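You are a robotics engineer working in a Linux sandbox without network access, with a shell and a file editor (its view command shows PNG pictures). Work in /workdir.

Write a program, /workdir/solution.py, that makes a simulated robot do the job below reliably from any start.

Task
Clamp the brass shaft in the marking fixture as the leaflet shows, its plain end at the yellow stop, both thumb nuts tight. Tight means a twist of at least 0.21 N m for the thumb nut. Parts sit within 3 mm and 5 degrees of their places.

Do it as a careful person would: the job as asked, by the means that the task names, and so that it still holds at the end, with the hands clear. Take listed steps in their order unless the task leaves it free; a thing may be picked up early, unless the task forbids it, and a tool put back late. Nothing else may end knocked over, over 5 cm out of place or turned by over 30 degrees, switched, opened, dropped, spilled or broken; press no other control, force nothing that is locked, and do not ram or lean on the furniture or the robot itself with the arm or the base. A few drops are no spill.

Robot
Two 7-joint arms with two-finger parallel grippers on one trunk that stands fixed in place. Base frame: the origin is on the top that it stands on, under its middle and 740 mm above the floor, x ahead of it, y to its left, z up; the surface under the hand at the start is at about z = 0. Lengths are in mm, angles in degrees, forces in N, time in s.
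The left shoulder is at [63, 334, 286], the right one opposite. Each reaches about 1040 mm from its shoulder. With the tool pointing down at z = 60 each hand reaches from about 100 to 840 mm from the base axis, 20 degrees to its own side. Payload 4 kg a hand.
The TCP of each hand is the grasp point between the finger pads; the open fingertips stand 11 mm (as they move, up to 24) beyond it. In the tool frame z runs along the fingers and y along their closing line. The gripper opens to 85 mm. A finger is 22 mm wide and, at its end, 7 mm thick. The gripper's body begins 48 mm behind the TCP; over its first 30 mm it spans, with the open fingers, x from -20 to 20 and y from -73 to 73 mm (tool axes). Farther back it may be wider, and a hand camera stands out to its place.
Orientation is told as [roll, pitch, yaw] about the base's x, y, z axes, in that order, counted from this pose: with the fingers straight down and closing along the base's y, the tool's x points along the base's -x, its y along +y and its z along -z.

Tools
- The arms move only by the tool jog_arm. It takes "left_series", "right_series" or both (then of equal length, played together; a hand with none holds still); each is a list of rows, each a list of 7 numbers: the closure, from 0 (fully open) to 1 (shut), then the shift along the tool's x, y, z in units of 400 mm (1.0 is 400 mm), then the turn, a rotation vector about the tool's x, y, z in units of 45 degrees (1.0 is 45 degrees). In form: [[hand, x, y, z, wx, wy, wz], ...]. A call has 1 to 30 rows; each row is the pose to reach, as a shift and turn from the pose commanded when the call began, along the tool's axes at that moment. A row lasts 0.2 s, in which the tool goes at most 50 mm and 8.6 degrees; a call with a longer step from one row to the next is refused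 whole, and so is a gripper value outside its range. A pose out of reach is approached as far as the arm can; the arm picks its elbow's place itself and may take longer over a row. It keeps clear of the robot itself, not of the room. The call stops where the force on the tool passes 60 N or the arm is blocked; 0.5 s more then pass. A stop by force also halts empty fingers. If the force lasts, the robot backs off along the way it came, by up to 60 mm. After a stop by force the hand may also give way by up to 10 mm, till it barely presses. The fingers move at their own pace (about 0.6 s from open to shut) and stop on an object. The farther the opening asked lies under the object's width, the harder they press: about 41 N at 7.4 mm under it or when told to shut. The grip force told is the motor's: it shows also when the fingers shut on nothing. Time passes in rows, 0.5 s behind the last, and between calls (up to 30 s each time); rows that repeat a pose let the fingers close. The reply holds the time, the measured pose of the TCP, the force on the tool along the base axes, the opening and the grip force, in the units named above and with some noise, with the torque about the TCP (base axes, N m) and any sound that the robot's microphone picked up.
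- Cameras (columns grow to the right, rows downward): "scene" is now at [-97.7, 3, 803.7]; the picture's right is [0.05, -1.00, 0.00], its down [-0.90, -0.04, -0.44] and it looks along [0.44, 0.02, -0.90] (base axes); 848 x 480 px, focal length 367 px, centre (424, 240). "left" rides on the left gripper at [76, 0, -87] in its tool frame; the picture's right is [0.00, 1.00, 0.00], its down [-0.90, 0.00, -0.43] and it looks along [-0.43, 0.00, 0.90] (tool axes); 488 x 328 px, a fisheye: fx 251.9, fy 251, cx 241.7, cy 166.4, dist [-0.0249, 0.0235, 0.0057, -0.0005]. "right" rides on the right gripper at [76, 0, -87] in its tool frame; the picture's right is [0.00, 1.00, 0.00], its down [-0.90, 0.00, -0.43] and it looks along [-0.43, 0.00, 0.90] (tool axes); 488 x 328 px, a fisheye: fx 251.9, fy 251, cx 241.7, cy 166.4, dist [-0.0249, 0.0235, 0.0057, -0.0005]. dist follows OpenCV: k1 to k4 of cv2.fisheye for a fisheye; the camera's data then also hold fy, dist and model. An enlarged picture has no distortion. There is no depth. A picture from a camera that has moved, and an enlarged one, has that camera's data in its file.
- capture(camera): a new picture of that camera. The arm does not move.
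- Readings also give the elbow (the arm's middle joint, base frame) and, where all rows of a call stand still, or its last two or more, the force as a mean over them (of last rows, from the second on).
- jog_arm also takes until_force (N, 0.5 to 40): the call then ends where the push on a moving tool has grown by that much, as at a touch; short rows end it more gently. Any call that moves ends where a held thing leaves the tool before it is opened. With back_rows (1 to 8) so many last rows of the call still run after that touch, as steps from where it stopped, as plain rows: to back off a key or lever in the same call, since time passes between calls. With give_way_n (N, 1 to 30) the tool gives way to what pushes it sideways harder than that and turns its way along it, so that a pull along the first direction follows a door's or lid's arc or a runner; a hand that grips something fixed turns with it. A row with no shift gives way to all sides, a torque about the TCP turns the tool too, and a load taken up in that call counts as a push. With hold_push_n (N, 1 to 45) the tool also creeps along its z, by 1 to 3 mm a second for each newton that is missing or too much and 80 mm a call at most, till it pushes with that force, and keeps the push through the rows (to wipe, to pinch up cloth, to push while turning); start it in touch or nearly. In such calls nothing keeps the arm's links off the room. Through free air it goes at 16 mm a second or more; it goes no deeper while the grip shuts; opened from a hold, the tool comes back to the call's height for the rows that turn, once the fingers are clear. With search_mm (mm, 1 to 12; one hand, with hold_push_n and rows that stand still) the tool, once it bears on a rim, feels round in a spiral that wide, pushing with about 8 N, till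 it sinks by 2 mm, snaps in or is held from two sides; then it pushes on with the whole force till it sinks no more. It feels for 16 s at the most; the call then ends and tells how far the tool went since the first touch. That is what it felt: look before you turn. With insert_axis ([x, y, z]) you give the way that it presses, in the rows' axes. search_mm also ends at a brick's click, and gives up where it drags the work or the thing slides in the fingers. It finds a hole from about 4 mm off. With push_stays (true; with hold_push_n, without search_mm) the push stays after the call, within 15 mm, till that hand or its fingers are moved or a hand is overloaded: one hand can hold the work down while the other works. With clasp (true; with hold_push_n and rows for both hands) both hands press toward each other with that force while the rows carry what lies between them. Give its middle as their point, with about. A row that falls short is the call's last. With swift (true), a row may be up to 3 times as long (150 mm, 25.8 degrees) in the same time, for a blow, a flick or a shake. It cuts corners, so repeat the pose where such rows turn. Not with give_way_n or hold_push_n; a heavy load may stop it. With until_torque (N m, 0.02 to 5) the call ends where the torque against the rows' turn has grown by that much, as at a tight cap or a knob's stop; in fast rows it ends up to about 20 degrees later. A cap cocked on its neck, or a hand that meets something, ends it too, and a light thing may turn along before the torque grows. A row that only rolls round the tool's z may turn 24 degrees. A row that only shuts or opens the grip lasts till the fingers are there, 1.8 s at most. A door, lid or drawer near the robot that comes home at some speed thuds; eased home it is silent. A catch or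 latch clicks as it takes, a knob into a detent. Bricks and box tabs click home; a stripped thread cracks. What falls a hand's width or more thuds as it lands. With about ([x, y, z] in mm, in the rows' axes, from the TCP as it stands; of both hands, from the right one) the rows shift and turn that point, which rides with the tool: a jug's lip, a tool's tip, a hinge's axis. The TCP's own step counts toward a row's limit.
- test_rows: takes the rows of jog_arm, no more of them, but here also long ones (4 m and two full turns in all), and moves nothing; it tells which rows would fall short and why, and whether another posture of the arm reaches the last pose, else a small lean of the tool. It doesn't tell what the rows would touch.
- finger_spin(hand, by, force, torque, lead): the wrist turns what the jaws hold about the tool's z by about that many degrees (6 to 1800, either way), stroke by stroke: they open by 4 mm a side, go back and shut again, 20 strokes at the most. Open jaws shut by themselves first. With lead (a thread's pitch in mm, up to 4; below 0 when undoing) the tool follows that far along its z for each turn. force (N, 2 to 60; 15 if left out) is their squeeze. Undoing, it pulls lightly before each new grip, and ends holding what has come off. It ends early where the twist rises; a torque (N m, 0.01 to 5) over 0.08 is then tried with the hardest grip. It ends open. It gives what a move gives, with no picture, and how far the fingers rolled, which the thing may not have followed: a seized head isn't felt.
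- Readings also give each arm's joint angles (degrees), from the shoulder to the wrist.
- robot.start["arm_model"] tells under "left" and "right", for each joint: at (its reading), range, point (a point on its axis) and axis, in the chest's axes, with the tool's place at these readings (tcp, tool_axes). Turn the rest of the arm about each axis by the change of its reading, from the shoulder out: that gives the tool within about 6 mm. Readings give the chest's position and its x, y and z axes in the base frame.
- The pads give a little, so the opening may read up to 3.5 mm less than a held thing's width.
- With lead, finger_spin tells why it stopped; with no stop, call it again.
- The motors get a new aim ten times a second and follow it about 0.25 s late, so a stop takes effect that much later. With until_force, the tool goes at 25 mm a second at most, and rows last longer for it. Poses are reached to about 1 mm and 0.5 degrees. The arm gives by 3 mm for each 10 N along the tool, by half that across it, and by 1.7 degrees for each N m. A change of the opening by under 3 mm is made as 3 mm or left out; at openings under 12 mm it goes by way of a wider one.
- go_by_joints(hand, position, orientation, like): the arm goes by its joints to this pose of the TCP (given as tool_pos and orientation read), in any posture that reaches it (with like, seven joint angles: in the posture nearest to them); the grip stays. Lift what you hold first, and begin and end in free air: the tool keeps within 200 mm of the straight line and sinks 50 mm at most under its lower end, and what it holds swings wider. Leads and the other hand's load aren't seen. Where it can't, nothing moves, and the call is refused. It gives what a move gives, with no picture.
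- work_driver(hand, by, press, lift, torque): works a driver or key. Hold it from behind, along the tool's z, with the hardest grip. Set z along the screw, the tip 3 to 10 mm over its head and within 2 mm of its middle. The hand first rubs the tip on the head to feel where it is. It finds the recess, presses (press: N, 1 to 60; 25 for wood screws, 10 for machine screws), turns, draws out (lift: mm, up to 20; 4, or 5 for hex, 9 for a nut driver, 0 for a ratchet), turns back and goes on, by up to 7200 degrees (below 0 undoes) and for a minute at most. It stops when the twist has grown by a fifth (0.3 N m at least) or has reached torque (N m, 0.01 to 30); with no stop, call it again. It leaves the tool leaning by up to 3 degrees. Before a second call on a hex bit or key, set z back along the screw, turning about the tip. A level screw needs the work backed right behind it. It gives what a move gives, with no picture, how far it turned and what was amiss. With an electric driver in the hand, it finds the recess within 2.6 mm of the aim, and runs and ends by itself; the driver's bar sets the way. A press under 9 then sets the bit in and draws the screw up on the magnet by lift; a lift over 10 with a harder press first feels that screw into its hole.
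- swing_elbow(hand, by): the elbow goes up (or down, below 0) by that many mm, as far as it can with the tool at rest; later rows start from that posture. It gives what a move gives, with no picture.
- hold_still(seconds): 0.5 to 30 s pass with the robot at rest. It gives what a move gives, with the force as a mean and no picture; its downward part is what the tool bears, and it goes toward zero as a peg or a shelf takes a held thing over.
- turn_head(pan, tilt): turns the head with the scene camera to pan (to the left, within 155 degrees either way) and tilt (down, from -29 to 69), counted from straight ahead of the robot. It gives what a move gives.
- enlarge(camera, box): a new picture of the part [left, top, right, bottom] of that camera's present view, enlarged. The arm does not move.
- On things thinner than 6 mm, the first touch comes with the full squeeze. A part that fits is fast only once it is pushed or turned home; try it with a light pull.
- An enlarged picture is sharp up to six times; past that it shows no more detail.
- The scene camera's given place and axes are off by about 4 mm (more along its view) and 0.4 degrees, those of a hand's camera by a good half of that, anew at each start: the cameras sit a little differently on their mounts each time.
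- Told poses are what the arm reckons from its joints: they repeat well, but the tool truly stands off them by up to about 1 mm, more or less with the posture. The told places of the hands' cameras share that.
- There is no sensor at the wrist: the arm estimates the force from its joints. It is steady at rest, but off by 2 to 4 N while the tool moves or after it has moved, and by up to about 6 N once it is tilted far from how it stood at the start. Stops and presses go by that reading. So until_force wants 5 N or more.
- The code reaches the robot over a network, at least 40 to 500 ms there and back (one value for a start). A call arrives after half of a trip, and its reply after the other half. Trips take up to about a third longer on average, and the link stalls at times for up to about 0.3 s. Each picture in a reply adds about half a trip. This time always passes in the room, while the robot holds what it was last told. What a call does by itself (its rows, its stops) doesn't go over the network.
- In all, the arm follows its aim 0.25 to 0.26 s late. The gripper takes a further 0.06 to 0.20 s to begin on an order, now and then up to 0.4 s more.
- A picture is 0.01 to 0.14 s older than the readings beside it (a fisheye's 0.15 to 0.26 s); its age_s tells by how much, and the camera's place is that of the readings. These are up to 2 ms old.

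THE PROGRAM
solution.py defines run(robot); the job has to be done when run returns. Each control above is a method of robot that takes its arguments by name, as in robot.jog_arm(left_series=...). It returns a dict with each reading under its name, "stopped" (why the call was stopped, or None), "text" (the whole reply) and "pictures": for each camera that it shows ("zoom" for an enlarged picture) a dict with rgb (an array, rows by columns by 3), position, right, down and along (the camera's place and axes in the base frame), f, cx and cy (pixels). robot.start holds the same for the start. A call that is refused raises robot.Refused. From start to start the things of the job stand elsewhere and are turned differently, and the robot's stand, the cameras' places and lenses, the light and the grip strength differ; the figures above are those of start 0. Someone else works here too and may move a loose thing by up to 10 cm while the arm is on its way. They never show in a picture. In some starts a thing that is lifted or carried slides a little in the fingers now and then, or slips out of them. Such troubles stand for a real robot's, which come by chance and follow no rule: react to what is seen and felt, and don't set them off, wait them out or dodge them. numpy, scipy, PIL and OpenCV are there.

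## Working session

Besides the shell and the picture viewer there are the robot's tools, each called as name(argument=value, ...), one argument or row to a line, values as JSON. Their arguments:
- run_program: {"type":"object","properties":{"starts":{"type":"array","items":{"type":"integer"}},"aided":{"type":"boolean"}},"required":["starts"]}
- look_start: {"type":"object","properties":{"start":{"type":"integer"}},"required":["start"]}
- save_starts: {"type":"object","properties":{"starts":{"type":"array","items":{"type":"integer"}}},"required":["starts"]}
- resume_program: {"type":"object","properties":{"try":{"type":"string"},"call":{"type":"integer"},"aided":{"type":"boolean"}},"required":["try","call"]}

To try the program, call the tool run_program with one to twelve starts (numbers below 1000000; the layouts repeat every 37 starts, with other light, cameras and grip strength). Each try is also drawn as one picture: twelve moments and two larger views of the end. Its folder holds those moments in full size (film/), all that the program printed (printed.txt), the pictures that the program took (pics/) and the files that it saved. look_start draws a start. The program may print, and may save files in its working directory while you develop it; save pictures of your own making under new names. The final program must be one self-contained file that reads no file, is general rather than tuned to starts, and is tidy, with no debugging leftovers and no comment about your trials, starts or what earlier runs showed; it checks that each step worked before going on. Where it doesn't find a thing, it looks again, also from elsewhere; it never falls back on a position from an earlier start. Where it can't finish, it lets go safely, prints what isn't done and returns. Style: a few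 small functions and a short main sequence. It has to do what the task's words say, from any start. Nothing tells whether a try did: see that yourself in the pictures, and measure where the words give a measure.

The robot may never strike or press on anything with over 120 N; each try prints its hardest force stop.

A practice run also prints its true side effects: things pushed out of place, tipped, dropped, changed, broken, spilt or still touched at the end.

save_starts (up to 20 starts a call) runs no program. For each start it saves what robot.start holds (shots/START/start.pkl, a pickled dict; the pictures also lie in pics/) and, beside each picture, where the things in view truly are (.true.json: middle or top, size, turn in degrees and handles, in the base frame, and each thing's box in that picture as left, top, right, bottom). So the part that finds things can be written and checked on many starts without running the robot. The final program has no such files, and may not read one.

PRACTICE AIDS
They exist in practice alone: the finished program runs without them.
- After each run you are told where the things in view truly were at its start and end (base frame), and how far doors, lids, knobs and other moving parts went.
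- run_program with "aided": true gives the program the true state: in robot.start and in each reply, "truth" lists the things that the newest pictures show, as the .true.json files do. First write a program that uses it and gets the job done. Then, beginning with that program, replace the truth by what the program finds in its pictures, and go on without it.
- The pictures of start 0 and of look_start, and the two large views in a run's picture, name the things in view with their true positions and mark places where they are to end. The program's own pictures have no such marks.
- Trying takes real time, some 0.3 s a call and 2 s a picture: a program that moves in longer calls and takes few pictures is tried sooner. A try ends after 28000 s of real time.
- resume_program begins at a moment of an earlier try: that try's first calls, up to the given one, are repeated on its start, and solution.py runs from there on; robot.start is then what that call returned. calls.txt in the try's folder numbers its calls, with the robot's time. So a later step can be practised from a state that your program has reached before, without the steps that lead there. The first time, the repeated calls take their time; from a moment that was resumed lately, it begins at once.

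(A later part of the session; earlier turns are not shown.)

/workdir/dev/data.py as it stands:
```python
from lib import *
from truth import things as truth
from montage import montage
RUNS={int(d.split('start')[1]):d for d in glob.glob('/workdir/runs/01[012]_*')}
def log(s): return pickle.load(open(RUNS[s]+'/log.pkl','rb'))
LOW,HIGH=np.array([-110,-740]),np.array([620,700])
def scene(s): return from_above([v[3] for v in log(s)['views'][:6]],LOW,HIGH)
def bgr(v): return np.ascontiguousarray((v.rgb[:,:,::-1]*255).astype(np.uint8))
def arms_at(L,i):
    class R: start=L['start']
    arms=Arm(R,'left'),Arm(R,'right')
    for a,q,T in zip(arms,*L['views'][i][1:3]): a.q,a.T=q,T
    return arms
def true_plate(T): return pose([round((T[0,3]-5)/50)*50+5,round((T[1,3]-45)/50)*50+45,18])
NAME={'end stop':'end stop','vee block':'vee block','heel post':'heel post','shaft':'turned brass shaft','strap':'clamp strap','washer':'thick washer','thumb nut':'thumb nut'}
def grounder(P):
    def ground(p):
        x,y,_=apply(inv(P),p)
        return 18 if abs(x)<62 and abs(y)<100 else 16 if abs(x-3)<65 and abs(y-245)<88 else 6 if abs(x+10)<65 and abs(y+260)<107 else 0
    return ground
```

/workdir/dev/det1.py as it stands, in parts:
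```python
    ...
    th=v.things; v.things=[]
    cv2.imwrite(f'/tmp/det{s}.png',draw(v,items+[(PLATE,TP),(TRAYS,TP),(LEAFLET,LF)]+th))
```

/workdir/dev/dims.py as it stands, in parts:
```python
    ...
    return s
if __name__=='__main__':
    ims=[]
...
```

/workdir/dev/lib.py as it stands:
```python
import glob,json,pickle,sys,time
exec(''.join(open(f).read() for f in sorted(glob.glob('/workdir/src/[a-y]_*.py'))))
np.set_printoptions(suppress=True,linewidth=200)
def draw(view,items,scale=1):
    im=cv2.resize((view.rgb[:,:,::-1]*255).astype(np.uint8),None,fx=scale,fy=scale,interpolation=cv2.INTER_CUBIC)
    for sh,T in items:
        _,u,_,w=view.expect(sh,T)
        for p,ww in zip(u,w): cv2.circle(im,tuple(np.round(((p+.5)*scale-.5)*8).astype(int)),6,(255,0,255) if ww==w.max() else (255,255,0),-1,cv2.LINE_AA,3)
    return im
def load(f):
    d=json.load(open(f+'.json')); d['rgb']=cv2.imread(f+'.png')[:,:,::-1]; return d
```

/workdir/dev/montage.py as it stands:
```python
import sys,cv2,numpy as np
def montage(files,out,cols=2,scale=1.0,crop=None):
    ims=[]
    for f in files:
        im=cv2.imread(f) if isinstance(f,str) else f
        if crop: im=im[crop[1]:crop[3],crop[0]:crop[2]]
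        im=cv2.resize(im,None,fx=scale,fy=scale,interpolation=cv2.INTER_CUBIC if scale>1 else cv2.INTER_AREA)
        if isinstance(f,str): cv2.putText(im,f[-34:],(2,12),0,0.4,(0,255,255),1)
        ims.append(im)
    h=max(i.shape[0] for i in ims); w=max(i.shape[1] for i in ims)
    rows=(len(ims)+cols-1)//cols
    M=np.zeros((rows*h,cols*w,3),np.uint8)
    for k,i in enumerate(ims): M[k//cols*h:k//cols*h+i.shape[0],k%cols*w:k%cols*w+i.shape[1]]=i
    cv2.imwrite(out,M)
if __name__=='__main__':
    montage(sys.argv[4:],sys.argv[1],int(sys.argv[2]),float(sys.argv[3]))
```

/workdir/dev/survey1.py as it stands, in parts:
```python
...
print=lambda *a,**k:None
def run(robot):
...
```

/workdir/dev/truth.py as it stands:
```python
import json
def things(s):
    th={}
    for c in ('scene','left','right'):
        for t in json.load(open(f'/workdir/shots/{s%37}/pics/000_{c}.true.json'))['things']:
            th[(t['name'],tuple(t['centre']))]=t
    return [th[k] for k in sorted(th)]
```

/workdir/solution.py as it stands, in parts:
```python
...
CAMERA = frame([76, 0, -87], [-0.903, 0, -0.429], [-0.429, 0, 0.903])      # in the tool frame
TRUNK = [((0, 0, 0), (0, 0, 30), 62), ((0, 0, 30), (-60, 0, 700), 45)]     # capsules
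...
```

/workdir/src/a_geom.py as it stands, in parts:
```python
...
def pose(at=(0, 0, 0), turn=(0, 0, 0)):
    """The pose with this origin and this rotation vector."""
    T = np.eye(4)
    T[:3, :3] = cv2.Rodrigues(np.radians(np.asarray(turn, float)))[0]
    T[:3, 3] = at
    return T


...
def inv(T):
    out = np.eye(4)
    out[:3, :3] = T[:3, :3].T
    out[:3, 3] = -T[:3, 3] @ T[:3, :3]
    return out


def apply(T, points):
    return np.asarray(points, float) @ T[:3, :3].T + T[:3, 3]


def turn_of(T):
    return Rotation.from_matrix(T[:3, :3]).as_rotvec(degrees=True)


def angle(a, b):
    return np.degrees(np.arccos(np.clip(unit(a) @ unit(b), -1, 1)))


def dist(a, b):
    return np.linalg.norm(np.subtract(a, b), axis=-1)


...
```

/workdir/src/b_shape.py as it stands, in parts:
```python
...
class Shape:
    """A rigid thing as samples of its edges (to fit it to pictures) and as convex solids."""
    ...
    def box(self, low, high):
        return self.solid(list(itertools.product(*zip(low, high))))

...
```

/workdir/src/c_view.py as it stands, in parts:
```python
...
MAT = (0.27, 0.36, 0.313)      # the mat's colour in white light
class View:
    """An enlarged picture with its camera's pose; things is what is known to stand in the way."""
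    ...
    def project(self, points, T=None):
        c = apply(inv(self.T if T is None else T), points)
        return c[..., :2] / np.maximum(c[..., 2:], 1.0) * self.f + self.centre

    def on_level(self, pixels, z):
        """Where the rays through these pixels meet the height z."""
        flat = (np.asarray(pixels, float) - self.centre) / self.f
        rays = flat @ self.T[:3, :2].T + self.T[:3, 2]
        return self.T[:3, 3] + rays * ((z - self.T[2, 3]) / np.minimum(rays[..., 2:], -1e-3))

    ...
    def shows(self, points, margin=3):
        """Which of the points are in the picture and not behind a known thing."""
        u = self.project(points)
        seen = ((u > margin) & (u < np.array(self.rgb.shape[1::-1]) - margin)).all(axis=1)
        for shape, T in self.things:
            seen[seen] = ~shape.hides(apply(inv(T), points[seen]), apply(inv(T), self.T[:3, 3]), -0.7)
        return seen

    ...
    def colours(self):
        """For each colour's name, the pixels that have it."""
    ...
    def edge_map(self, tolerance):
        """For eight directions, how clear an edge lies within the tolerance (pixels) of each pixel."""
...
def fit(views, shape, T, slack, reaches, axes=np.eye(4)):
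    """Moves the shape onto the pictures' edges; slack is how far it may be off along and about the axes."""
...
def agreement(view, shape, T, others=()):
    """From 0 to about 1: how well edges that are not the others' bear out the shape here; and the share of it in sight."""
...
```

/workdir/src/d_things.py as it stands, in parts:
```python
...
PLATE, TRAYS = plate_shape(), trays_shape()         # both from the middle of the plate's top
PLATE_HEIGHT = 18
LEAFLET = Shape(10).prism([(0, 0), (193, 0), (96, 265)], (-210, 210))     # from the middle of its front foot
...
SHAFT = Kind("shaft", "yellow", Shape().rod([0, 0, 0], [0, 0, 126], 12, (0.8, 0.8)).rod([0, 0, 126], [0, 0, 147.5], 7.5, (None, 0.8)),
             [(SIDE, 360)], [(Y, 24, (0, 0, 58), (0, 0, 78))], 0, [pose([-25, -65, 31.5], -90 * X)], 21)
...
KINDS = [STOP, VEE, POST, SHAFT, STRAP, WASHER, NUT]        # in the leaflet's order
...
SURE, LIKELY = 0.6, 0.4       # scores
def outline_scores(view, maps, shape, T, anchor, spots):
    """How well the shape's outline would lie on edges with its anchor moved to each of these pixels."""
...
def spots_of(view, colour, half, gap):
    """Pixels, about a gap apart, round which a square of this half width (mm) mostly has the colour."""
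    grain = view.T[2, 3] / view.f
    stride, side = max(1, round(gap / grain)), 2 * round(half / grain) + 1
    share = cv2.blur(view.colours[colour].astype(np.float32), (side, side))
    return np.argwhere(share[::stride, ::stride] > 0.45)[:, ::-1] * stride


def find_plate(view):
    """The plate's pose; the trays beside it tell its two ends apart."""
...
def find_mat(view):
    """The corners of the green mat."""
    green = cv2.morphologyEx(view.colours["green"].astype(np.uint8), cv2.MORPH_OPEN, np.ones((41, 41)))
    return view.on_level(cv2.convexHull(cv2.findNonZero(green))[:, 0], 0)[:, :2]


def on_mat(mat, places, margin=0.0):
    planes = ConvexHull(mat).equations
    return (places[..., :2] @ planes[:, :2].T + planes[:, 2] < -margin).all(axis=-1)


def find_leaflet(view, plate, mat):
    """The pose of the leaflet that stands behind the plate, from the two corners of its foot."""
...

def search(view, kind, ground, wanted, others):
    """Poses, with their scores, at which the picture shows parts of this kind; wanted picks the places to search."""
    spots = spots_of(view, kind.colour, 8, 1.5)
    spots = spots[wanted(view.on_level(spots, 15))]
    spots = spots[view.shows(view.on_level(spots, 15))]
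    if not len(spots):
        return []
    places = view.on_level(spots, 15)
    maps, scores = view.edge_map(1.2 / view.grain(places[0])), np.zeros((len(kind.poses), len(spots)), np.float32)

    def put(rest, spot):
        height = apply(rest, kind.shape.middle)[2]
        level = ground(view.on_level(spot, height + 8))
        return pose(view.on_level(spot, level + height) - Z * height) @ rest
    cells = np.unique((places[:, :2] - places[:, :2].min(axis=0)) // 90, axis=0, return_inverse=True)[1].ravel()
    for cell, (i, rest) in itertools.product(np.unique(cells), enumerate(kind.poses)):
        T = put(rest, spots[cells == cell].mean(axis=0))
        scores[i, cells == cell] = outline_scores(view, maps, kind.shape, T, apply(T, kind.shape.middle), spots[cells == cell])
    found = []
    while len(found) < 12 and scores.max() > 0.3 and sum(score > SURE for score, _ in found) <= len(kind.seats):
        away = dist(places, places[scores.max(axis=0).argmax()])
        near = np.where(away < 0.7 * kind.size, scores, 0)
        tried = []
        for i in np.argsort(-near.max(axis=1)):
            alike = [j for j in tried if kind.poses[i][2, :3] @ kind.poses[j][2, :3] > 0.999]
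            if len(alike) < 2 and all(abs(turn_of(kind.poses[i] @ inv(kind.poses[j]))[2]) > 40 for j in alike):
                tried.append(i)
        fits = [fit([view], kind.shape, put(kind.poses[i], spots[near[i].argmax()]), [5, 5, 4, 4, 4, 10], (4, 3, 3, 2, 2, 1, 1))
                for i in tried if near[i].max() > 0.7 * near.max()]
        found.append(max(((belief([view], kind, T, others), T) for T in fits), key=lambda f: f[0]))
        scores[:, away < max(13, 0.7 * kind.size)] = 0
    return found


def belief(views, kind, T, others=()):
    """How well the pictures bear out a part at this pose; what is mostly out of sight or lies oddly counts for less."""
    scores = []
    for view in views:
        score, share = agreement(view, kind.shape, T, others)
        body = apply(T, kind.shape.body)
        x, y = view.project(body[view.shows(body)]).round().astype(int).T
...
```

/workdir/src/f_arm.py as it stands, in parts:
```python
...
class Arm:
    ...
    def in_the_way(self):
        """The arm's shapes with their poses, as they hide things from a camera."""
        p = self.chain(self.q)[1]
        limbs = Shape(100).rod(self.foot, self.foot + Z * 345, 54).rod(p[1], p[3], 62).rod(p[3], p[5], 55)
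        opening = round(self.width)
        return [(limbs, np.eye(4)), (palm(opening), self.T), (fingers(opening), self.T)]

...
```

View /tmp/c1.png

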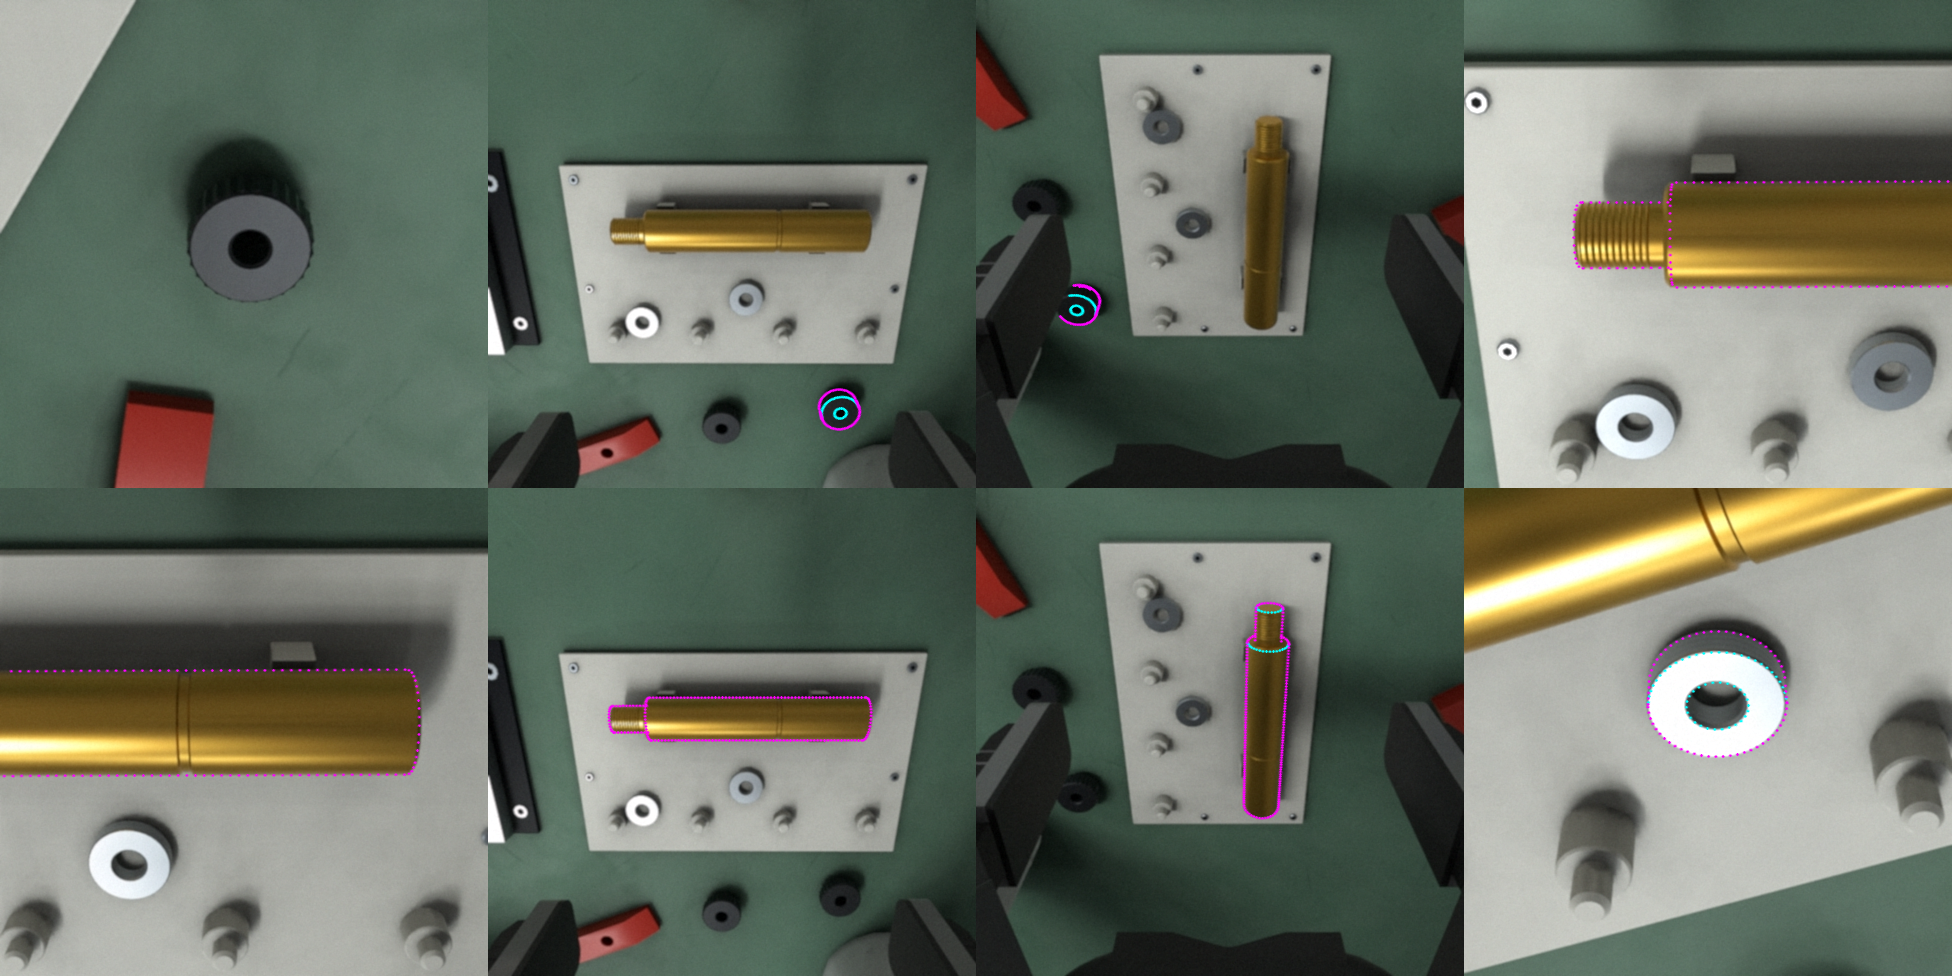

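```bash
cd /workdir && python3 - <<'E'
s=open('src/d_things.py').read()
a=s.index('def search(')
s=s[:a]+'''def search(view, kind, ground, wanted, others):
    """Poses, with their scores, at which the picture shows parts of this kind; wanted picks the places to search."""
    spots = spots_of(view, kind.colour, 7, 1.5)
    spots = spots[wanted(view.on_level(spots, 15))]
    spots = spots[view.shows(view.on_level(spots, 15))]
    if not len(spots):
        return []
    places = view.on_level(spots, 15)
    maps, scores = view.edge_map(1.2 * view.f / view.T[2, 3]), np.zeros((len(kind.poses), len(spots)), np.float32)

    def put(rest, spot):
        height = apply(rest, kind.shape.middle)[2]
        level = ground(view.on_level(spot, height + 8))
        return pose(view.on_level(spot, level + height) - Z * height) @ rest
    cells = np.unique((places[:, :2] - places[:, :2].min(axis=0)) // (view.T[2, 3] / 7), axis=0, return_inverse=True)[1].ravel()
    for cell, (i, rest) in itertools.product(np.unique(cells), enumerate(kind.poses)):
        T = put(rest, spots[cells == cell].mean(axis=0))
        scores[i, cells == cell] = outline_scores(view, maps, kind.shape, T, apply(T, kind.shape.middle), spots[cells == cell])
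    found = []
    while len(found) < 10 and scores.max() > 0.3 and sum(score > SURE for score, _ in found) <= len(kind.seats):
        away = dist(places, places[scores.max(axis=0).argmax()])
        near = np.where(away < 0.7 * kind.size, scores, 0)
        tried = []
        for i in np.argsort(-near.max(axis=1)):
            alike = [j for j in tried if kind.poses[i][2, :3] @ kind.poses[j][2, :3] > 0.999]
            if len(alike) < 2 and all(abs(turn_of(kind.poses[i] @ inv(kind.poses[j]))[2]) > 40 for j in alike):
                tried.append(i)
        fits = [fit([view], kind.shape, put(kind.poses[i], spots[near[i].argmax()]), [5, 5, 5, 4, 4, 10], (4, 3, 3, 2, 2, 1, 1))
                for i in tried if near[i].max() > 0.7 * near.max()]
        found.append(max(((belief(view, kind, T, others), T) for T in fits), key=lambda f: f[0]))
        scores[:, away < max(13, 0.7 * kind.size)] = 0
    return found


def belief(view, kind, T, others=()):
    """How well the picture bears out a part at this pose; what is mostly out of sight or lies oddly counts for less."""
    score, share = agreement(view, kind.shape, T, others)
    body = apply(T, kind.shape.body)
    x, y = view.project(body[view.shows(body)]).round().astype(int).T
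    coloured = view.colours[kind.colour][y, x].sum() / (len(x) + 0.1)
    return score * min(1, share / 0.6) * min(1, coloured / 0.7) * (1 if abs(T[2, 2]) > 0.98 or kind is SHAFT else 0.9)


'''
open('src/d_things.py','w').write(s)
E
cat > src/g_bench.py <<'E'
# ---------------------------------------------------------------- the bench as it is known

WAYS = np.vstack([Z] + [[np.cos(up) * np.cos(a), np.cos(up) * np.sin(a), np.sin(up)]
                        for up, gap in zip(np.radians(range(0, 90, 15)), (5, 15, 15, 15, 30, 30)) for a in np.radians(range(0, 360, gap))])
TABLE = Shape().box([-3000, -3000, -10], [3000, 3000, 0])
TOPS = 4.0          # a gap over a top is as good as one this many times as wide beside a thing


class Room:
    """Things as they bar the way from above: each reaches down to the table."""

    def __init__(self, things):
        normals = [shape.solids[0][:, :3] @ T[:3, :3].T for shape, T in things if shape in (PLATE, LEAFLET)]
        ways = np.vstack([WAYS] + normals)
        self.ways = np.float32(ways[ways[:, 2] > -0.001].T)
        self.ways[:, 0] *= TOPS
        self.far = np.vstack([(np.float32(apply(T, shape.pieces)) @ self.ways).max(axis=1) for shape, T in things])

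    def gaps(self, pieces, pads=0.0, shifts=np.zeros((1, 3))):
        """The least gap between the things and these convex pieces, thickened by pads, for each of the shifts."""
        near = (np.float32(pieces) @ self.ways).min(axis=1) - np.float32(np.outer(pads, dist(self.ways.T, 0)))
        apart = (near[:, None] - self.far).reshape(-1, near.shape[1])
        moved = np.float32(shifts) @ self.ways
        apart = apart[(apart + moved.min(axis=0)).max(axis=1) < 20]
        return (apart + moved[:, None]).max(axis=2, initial=-1e3).min(axis=1, initial=20)


class Part:
    def __init__(self, kind, T, score):
        self.kind, self.T, self.score, self.seat = kind, T, score, None

    @property
    def thing(self):
        return self.kind.shape, self.T

    def under(self, other, T=None):
        """Whether the other part is in the way of lifting this one, or of lowering it to the pose T."""
        return Room([other.thing]).gaps(apply(self.T if T is None else T, self.kind.shape.pieces), -3.0)[0] < 0


class Bench:
    """Where the plate, the leaflet and the parts are."""

    def __init__(self, view):
        self.plate, self.mat = find_plate(view), find_mat(view)
        self.leaflet = find_leaflet(view, self.plate, self.mat)
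        self.parts = []

    def things(self, but=()):
        return [(TRUNK, np.eye(4)), (LEAFLET, self.leaflet), (PLATE, self.plate), (TRAYS, self.plate)] + [
            part.thing for part in self.parts if part not in but]

    def ground(self, place):
        """The height of the plate, a tray or the mat at this place."""
        x, y, _ = apply(inv(self.plate), place)
        tops = [c[:, 2].max() for c in PLATE.corners[:2] + TRAYS.corners[:2] if (c.min(axis=0)[:2] < (x, y)).all() and (c.max(axis=0)[:2] > (x, y)).all()]
        return PLATE_HEIGHT + max(tops, default=-PLATE_HEIGHT)

    def lacking(self, least=SURE):
        """The kinds of which not all parts have been seen that clearly."""
        return [kind for kind in KINDS if sum(p.kind is kind and p.score >= least for p in self.parts) < len(kind.seats)]

    def spot(self, view, kinds):
        """Searches the picture for parts of these kinds and keeps the likeliest of the old and the new."""
        view.things = view.things + self.things(but=self.parts)[:3] + [p.thing for p in self.parts if p.seat is not None]
        dark = np.argwhere(view.colours["black"])
        x, y, _ = np.abs(apply(inv(self.plate), view.on_level(dark[:, ::-1], 4))).T
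        view.colours["black"][tuple(dark[(x < 65) & (y > 94) & (y < 119)].T)] = False      # the plate's black flanges
        for kind in kinds:
            found = search(view, kind, self.ground, lambda places: on_mat(self.mat, places), [(PLATE, self.plate), (TRAYS, self.plate)])
            parts, self.parts = self.parts + [Part(kind, T, score) for score, T in found if score > LIKELY], []
            for part in sorted(parts, key=lambda p: (p.seat is None, -p.score)):
                if sum(p.kind is part.kind for p in self.parts) < len(part.kind.seats) and not any(self.clash(part, p) for p in self.parts):
                    self.parts.append(part)

    @staticmethod
    def clash(a, b):
        """Whether two sightings can't both be true."""
        apart = dist(apply(a.T, a.kind.shape.middle), apply(b.T, b.kind.shape.middle))
        return a.kind.colour == b.kind.colour and apart < a.kind.size + b.kind.size and (apart < 17 or a.under(b) and b.under(a))


E
cat > dev/det2.py <<'E'
from data import *
def report(B,s):
    tr=truth(s); out=[]
    for k in KINDS:
        left=[t for t in tr if t['name']==NAME[k.name]]; o=[]
        for p in B.parts:
            if p.kind is not k: continue
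            c=apply(p.T,k.shape.middle); t=min(left,key=lambda t:dist(t['centre'],c)); d=dist(t['centre'],c); tilt=angle(p.T[:3,2],Z)
            if d<18:
                left.remove(t); bad=k is not SHAFT and abs(tilt-t['tilt'])>12
                if bad or d>6 or p.score<SURE: o.append(f"{p.score:.2f}"+(f"[{d:.0f}mm]" if d>6 else '')+(f"[T{tilt:.0f}/{t['tilt']}]" if bad else ''))
            else: o.append(f"FALSE{p.score:.2f}{c.round()[:2].astype(int)}")
        o+=[f"MISS{np.int32(t['centre'][:2])}" for t in left]
        if o: out.append(k.name.split()[-1]+' '+' '.join(o))
    return '; '.join(out)
def hand_view(L,i):
    v=View(L['views'][i][3]); arms=arms_at(L,i); v.things=[]
    for a in arms:
        th=a.in_the_way(); v.things+=th if a.side!=L['views'][i][0] else [th[0]]+[(sh,v.told@inv(CAMERA)) for sh,_ in th[1:]]
    return v
def survey(s):
    L=log(s); v=scene(s); arms=arms_at(L,0)
    v.things=[(TRUNK,np.eye(4))]+[t for a in arms for t in a.in_the_way()]
    B=Bench(v); TP=true_plate(B.plate)
    S=Shape(); S.edges=np.vstack([PLATE.edges[::2],TRAYS.edges]); S.corners=PLATE.corners+TRAYS.corners; S.solids=PLATE.solids+TRAYS.solids
    P=fit([v],S,B.plate,[10,10,8,.4,.4,1],(4,3,2,1,1)); v.T=TP@inv(P)@v.T; B.leaflet=find_leaflet(v,TP,B.mat); B.plate=TP
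    B.spot(v,KINDS); n=0
    for i in (6,7): B.spot(hand_view(L,i),KINDS)
    for i in (10,8):
        if B.lacking(): B.spot(hand_view(L,i),B.lacking()); n+=1
    v.things=[]
    cv2.imwrite(f'/tmp/det{s}.png',draw(v,B.things()[1:]))
    return B,n
if __name__=='__main__':
  for s in map(int,sys.argv[1:]):
    t0=time.time(); B,n=survey(s); print(s,f'{time.time()-t0:.0f}s +{n}',report(B,s),flush=True)
    pickle.dump((B.plate,B.mat,B.leaflet,[(KINDS.index(p.kind),p.T,p.score) for p in B.parts]),open(f'/tmp/bench{s}.pkl','wb'))
E
cat > dev/par.sh <<'E'
#!/bin/bash
# par.sh script args... : splits the args over two processes
cd /workdir/dev; s=$1; shift; a=(); b=(); i=0
for x in "$@"; do if ((i++ % 2)); then b+=($x); else a+=($x); fi; done
./py $s "${a[@]}" > /tmp/o1 2>&1 & ./py $s "${b[@]}" > /tmp/o2 2>&1; wait; cat /tmp/o1 /tmp/o2
E
chmod +x dev/par.sh; time dev/par.sh det2.py 0 1 2 4 5 7 9 11 13 14 15 16 20 21 23 24 25 26 27 29 30 33 34 35
```

```text
Still running in the background as job /tmp/bash_jobs.1000/e6ea7914883c (pid 3117).
```

```bash
cat /tmp/o1 /tmp/o2; top -bn1 | head -12
```

```text
0 44s +0 nut FALSE0.87[ 16 350] FALSE0.86[  1 327] MISS[ 304 -300] MISS[ 317 -190]
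2 41s +0 nut FALSE0.85[304 226] FALSE0.80[320 174] MISS[ 116 -195] MISS[ 141 -307]
5 52s +2 post 0.59; shaft 0.73[6mm]; strap 0.83[T172/0]
9 71s +2 washer 0.62[12mm] 0.55
13 84s +2 washer 0.59[12mm]; nut 0.46
15 56s +1 block 0.75[7mm]; washer 0.61[11mm]; nut FALSE0.85[322 176] FALSE0.85[330 149] MISS[ 123 -217] MISS[ 141 -300]
20 68s +2 shaft 0.52; washer 0.61[11mm]; nut 0.60
23 78s +2 stop 0.68[15mm][T11/90]; nut FALSE0.49[ 373 -486] MISS[ 294 -590]
25 76s +2 post MISS[ 293 -280]; shaft 0.63[7mm]; strap 0.63[T172/0]
1 55s +2 post 0.67[8mm][T179/0]; shaft 0.61[8mm]; nut 0.53
4 43s +0 block 0.77[9mm]
7 58s +0 nut FALSE0.75[314 185] MISS[ 242 -588]
11 83s +2 post FALSE0.42[385 236] MISS[385 221]; shaft 0.74[6mm]
14 74s +2 strap 0.99[T176/0]; washer 0.55[12mm]; nut 0.67[6mm]
16 47s +0 strap 0.82[T171/0]; nut FALSE0.64[379 607] FALSE0.63[334 607] MISS[  15 -196] MISS[ 115 -434]
21 72s +2 post FALSE0.62[ 395 -204] MISS[161 192]; shaft 0.56; washer 0.81[8mm][T1/27]; nut 0.81[T2/180] FALSE0.46[165 194] MISS[ 395 -211]
24 90s +2 stop 0.60; post 0.80[13mm][T179/0]; shaft 0.53; nut 0.54[8mm] FALSE0.45[ 197 -411] MISS[ 157 -486]
top - 10:38:00 up  1:26,  0 users,  load average: 2.10, 1.85, 1.27
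Tasks: 85 total, 3 running, 82 sleep, 0 d-sleep, 0 stopped, 0 zombie
%Cpu(s):100.0 us,  0.0 sy,  0.0 ni,  0.0 id,  0.0 wa,  0.0 hi,  0.0 si,  0.0 st 
MiB Mem :   3984.7 total,   2904.8 free,    824.3 used,    476.6 buff/cache     
MiB Swap:      0.0 total,      0.0 free,      0.0 used.   3160.4 avail Mem 

  PID USER      PR  NI    VIRT    RES    SHR S  %CPU  %MEM     TIME+ COMMAND
 3125 agent     20   0  700544 316676  57824 R  97.2   7.8   9:39.83 python3.13
 3126 agent     20   0  694056 309960  57760 R  92.3   7.6   9:37.89 python3.13
    1 root      10 -10   65940  13360   9928 S   4.9   0.3   0:21.01 process_a+
    2 root      20   0       0      0      0 S   0.0   0.0   0:00.00 kthreadd
    3 root      20   0       0      0      0 S   0.0   0.0   0:00.00 pool_work+
```

```bash
pkill -f det2.py; cd /workdir/dev; ./py - <<'E'
from det2 import *
ims=[]
for s,ps in ((0,[(16,350)]),(2,[(310,200)]),(7,[(314,185)]),(16,[(350,607)]),(21,[(395,-204),(161,192),(347,-387)]),(11,[(385,221)]),(25,[(293,-280)]),(23,[(206,5)]),(20,[(295,-188)]),(24,[(229,-290)])):
    v=scene(s); im=cv2.imread(f'/tmp/det{s}.png')
    for p in ps:
        u=v.project(np.array([*p,10.])).round().astype(int)
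        c=cv2.resize(im[max(0,u[1]-90):u[1]+90,max(0,u[0]-90):u[0]+90],(450,450),interpolation=cv2.INTER_CUBIC); cv2.putText(c,f"{s}",(3,15),0,.6,(0,255,255),1); ims.append(c)
montage(ims,'/tmp/c1.png',4)
E
```

```text
(no output)
```

View /tmp/c1.png

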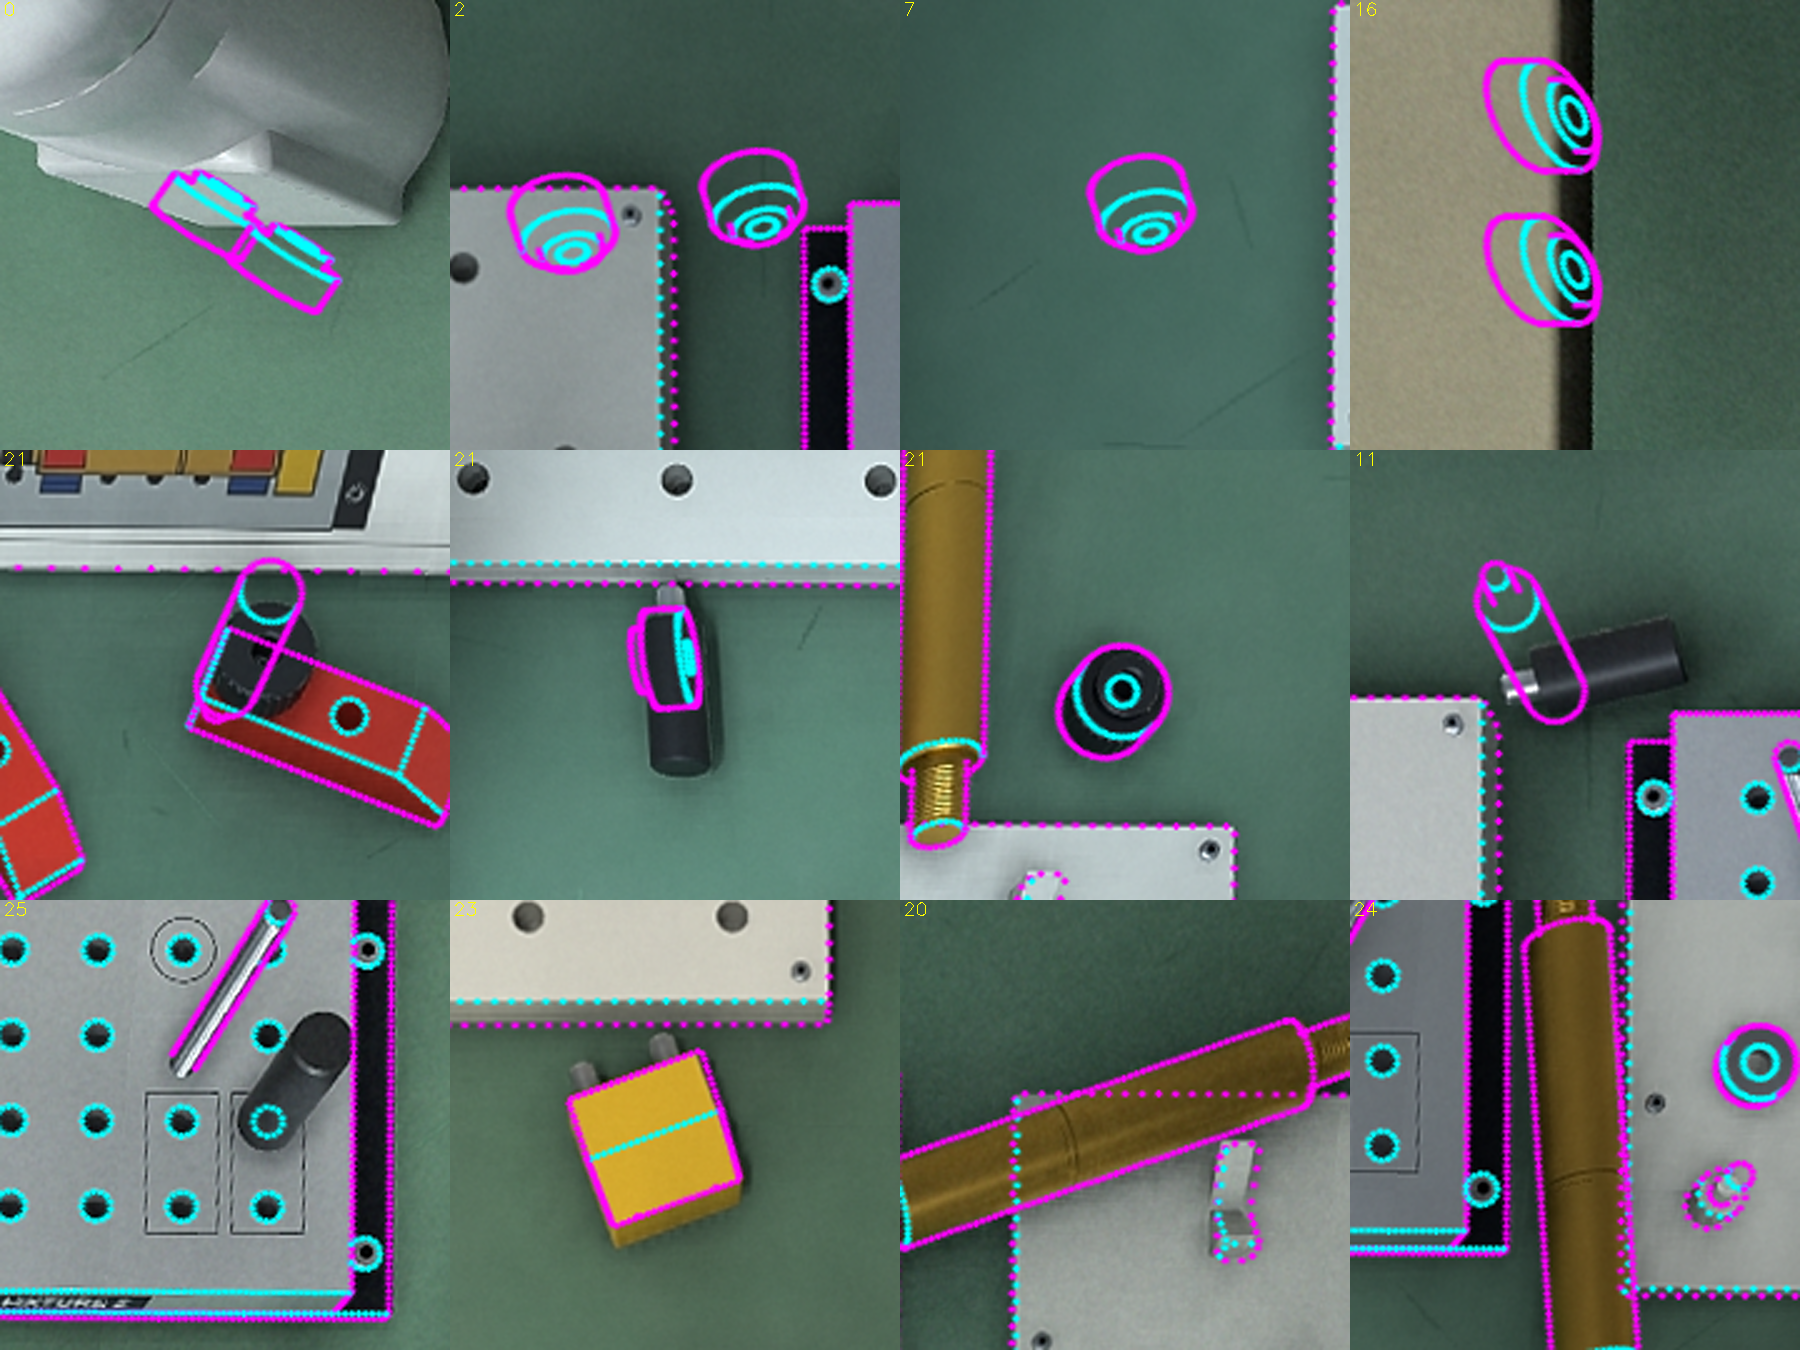

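```bash
cd /workdir/dev; ./py - <<'E' 2>&1 | cut -c1-150 | head -40
from det2 import *
import cProfile,pstats
cProfile.run('survey(21)','/tmp/prof')
pstats.Stats('/tmp/prof').sort_stats('cumtime').print_stats(22)
E
./py - <<'E'
from det2 import *
def paint(v):
    im=bgr(v)//3
    for n,c in dict(red=(0,0,255),yellow=(0,255,255),blue=(255,80,0),black=(255,0,255)).items(): im[v.colours[n]]=c
    return im
ims=[]
for s,i in ((24,7),(24,10),(2,6),(29,7)):
    v=hand_view(log(s),i); ims+= [bgr(v),paint(v)]
montage(ims,'/tmp/c1.png',4)
montage([paint(scene(s))[150:850,300:1750] for s in (21,24,11,25)],'/tmp/c2.png',2,.65)
E
```

```text
Sun Dec 27 10:39:44 2026    /tmp/prof

         13531460 function calls (13525489 primitive calls) in 63.553 seconds

   Ordered by: cumulative time
   List reduced from 334 to 22 due to restriction <22>

   ncalls  tottime  percall  cumtime  percall filename:lineno(function)
        1    0.000    0.000   63.554   63.554 {built-in method builtins.exec}
        1    0.001    0.001   63.553   63.553 <string>:1(<module>)
        1    0.000    0.000   63.552   63.552 /workdir/dev/det2.py:21(survey)
        5    0.007    0.001   55.997   11.199 <string>:765(spot)
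       26    1.173    0.045   55.913    2.150 <string>:472(search)
    24591    0.729    0.000   37.181    0.002 <string>:211(expect)
   102499   17.766    0.000   32.171    0.000 <string>:160(hides)
     8219    0.881    0.000   29.513    0.004 <string>:203(shows)
      748    0.478    0.001   19.596    0.026 <string>:288(fit)
     5965    0.686    0.000   19.292    0.003 <string>:244(match)
125563/119603    0.054    0.000   18.869    0.000 {built-in method builtins.max}
      903    0.003    0.000   18.609    0.021 <string>:501(<genexpr>)
      737    0.034    0.000   18.606    0.025 <string>:506(belief)
  1353556   18.195    0.000   18.195    0.000 {method 'reduce' of 'numpy.ufunc' objects}
      753    0.912    0.001   17.799    0.024 <string>:307(agreement)
    25344    1.851    0.000   11.413    0.000 <string>:146(outline)
    17137    1.409    0.000   11.200    0.001 <string>:420(outline_scores)
   469598    0.231    0.000    7.310    0.000 {method 'max' of 'numpy.ndarray' objects}
   506200    0.238    0.000    7.175    0.000 {method 'min' of 'numpy.ndarray' objects}
        1    0.000    0.000    5.050    5.050 <string>:746(__init__)
```

View /tmp/c1.png

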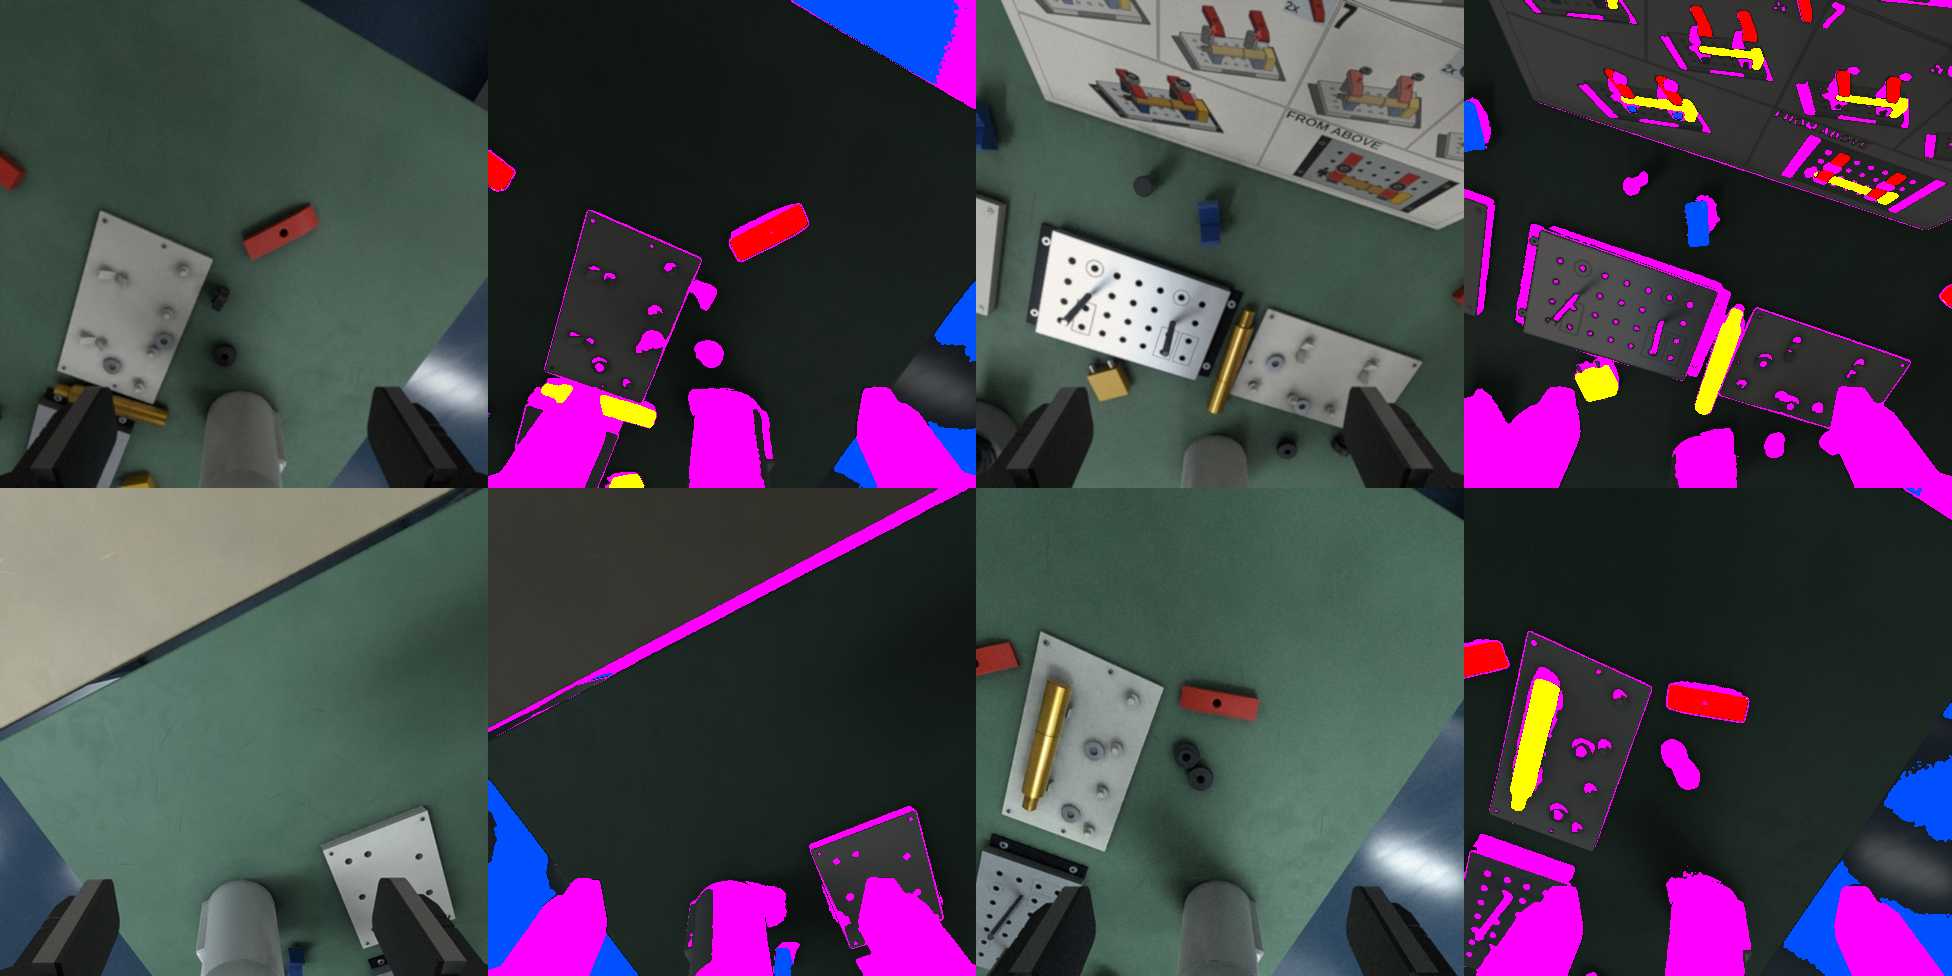

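View /tmp/c2.png

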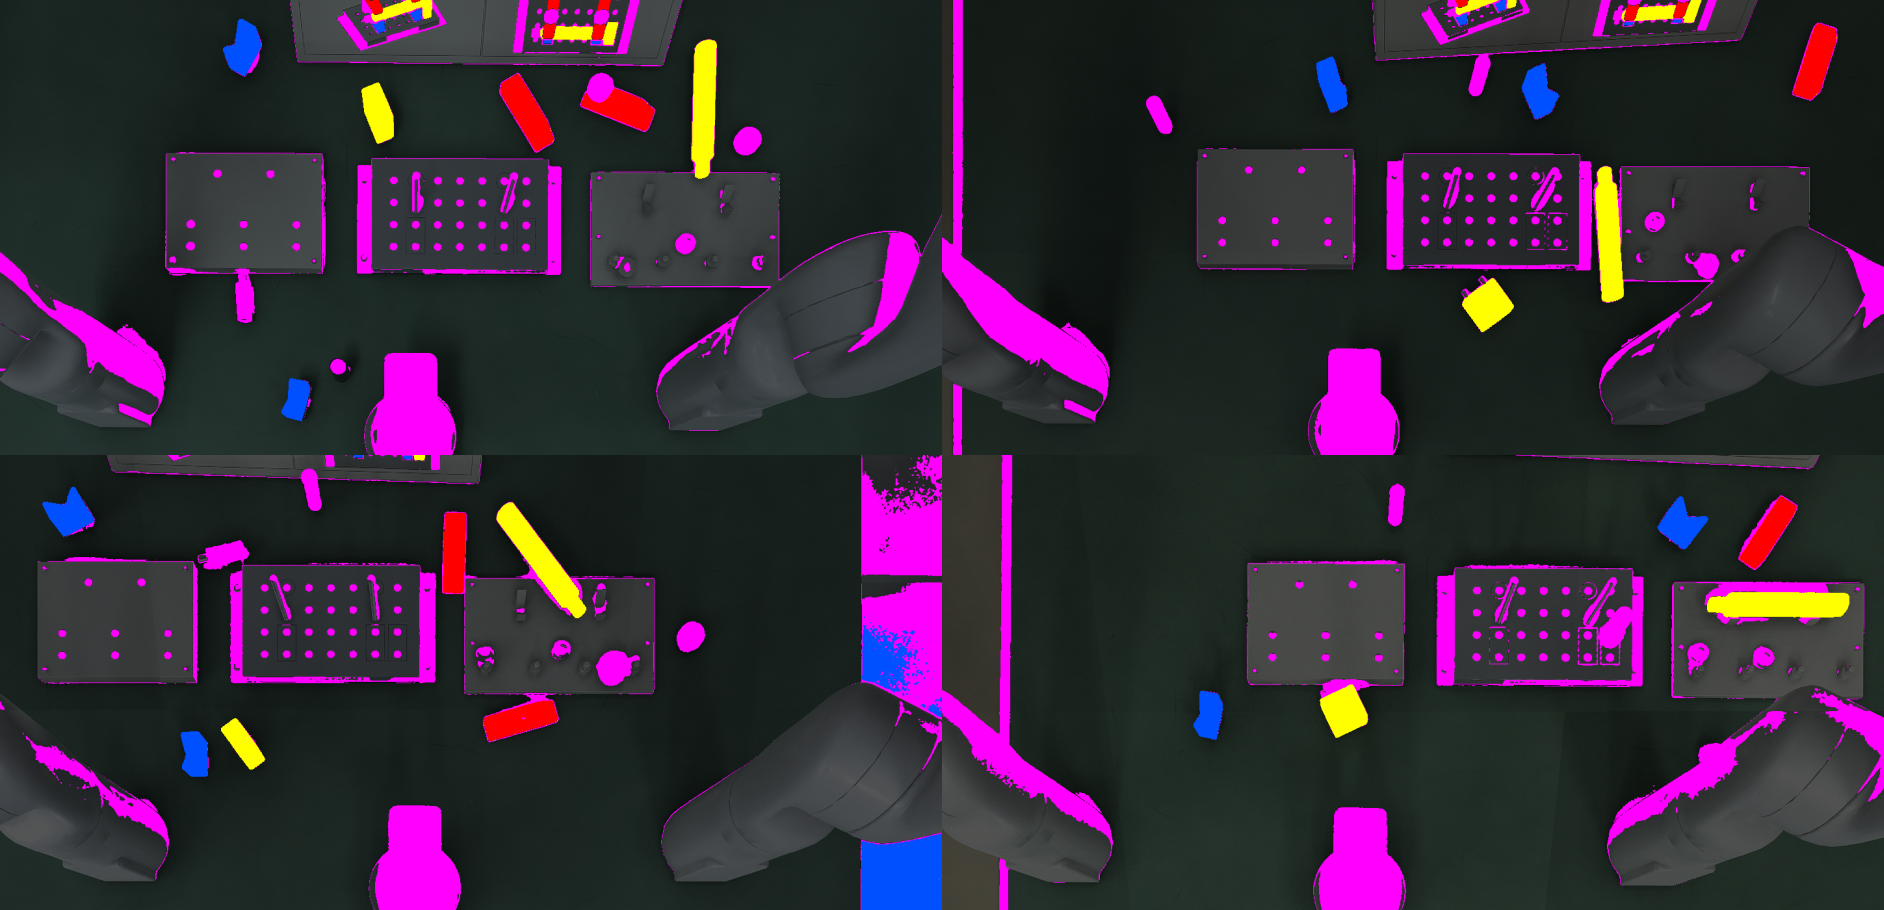

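```bash
cd /workdir/dev; ./py - <<'E'
from det2 import *
def paint(v):
    s=cv2.GaussianBlur(v.rgb,(0,0),1.0); r,g,b=cv2.split(s); mat=(g>1.15*r)&(g>b)&(g>0.12)
    s=s*np.float32(MAT)/np.median(s[mat],axis=0); r,g,b=cv2.split(s)
    green=np.clip((g/((r+b)/2+.004)-1)/0.24,0,1.)
    return cv2.applyColorMap((green*255).astype(np.uint8),cv2.COLORMAP_VIRIDIS),cv2.applyColorMap((np.clip(s.max(2)/.6,0,1)*255).astype(np.uint8),cv2.COLORMAP_JET)
ims=[]
l=pickle.load(open('/workdir/runs/007_start3/log.pkl','rb'))
for v,c in ((hand_view(log(24),7),(100,250)),(hand_view(log(24),10),(100,150)),(hand_view(log(29),7),(100,200)),(View(l[17][6]),(170,130)),(View(l[11][6]),(150,150)),(scene(11),(560,260)),(scene(11),(1150,370)),(scene(21),(600,540))):
    col=[cv2.resize(i[c[1]:c[1]+180,c[0]:c[0]+180],(240,240)) for i in (bgr(v),*paint(v))]
    ims.append(np.vstack(col))
montage(ims,'/tmp/c1.png',8)
E
```

```text
(no output)
```

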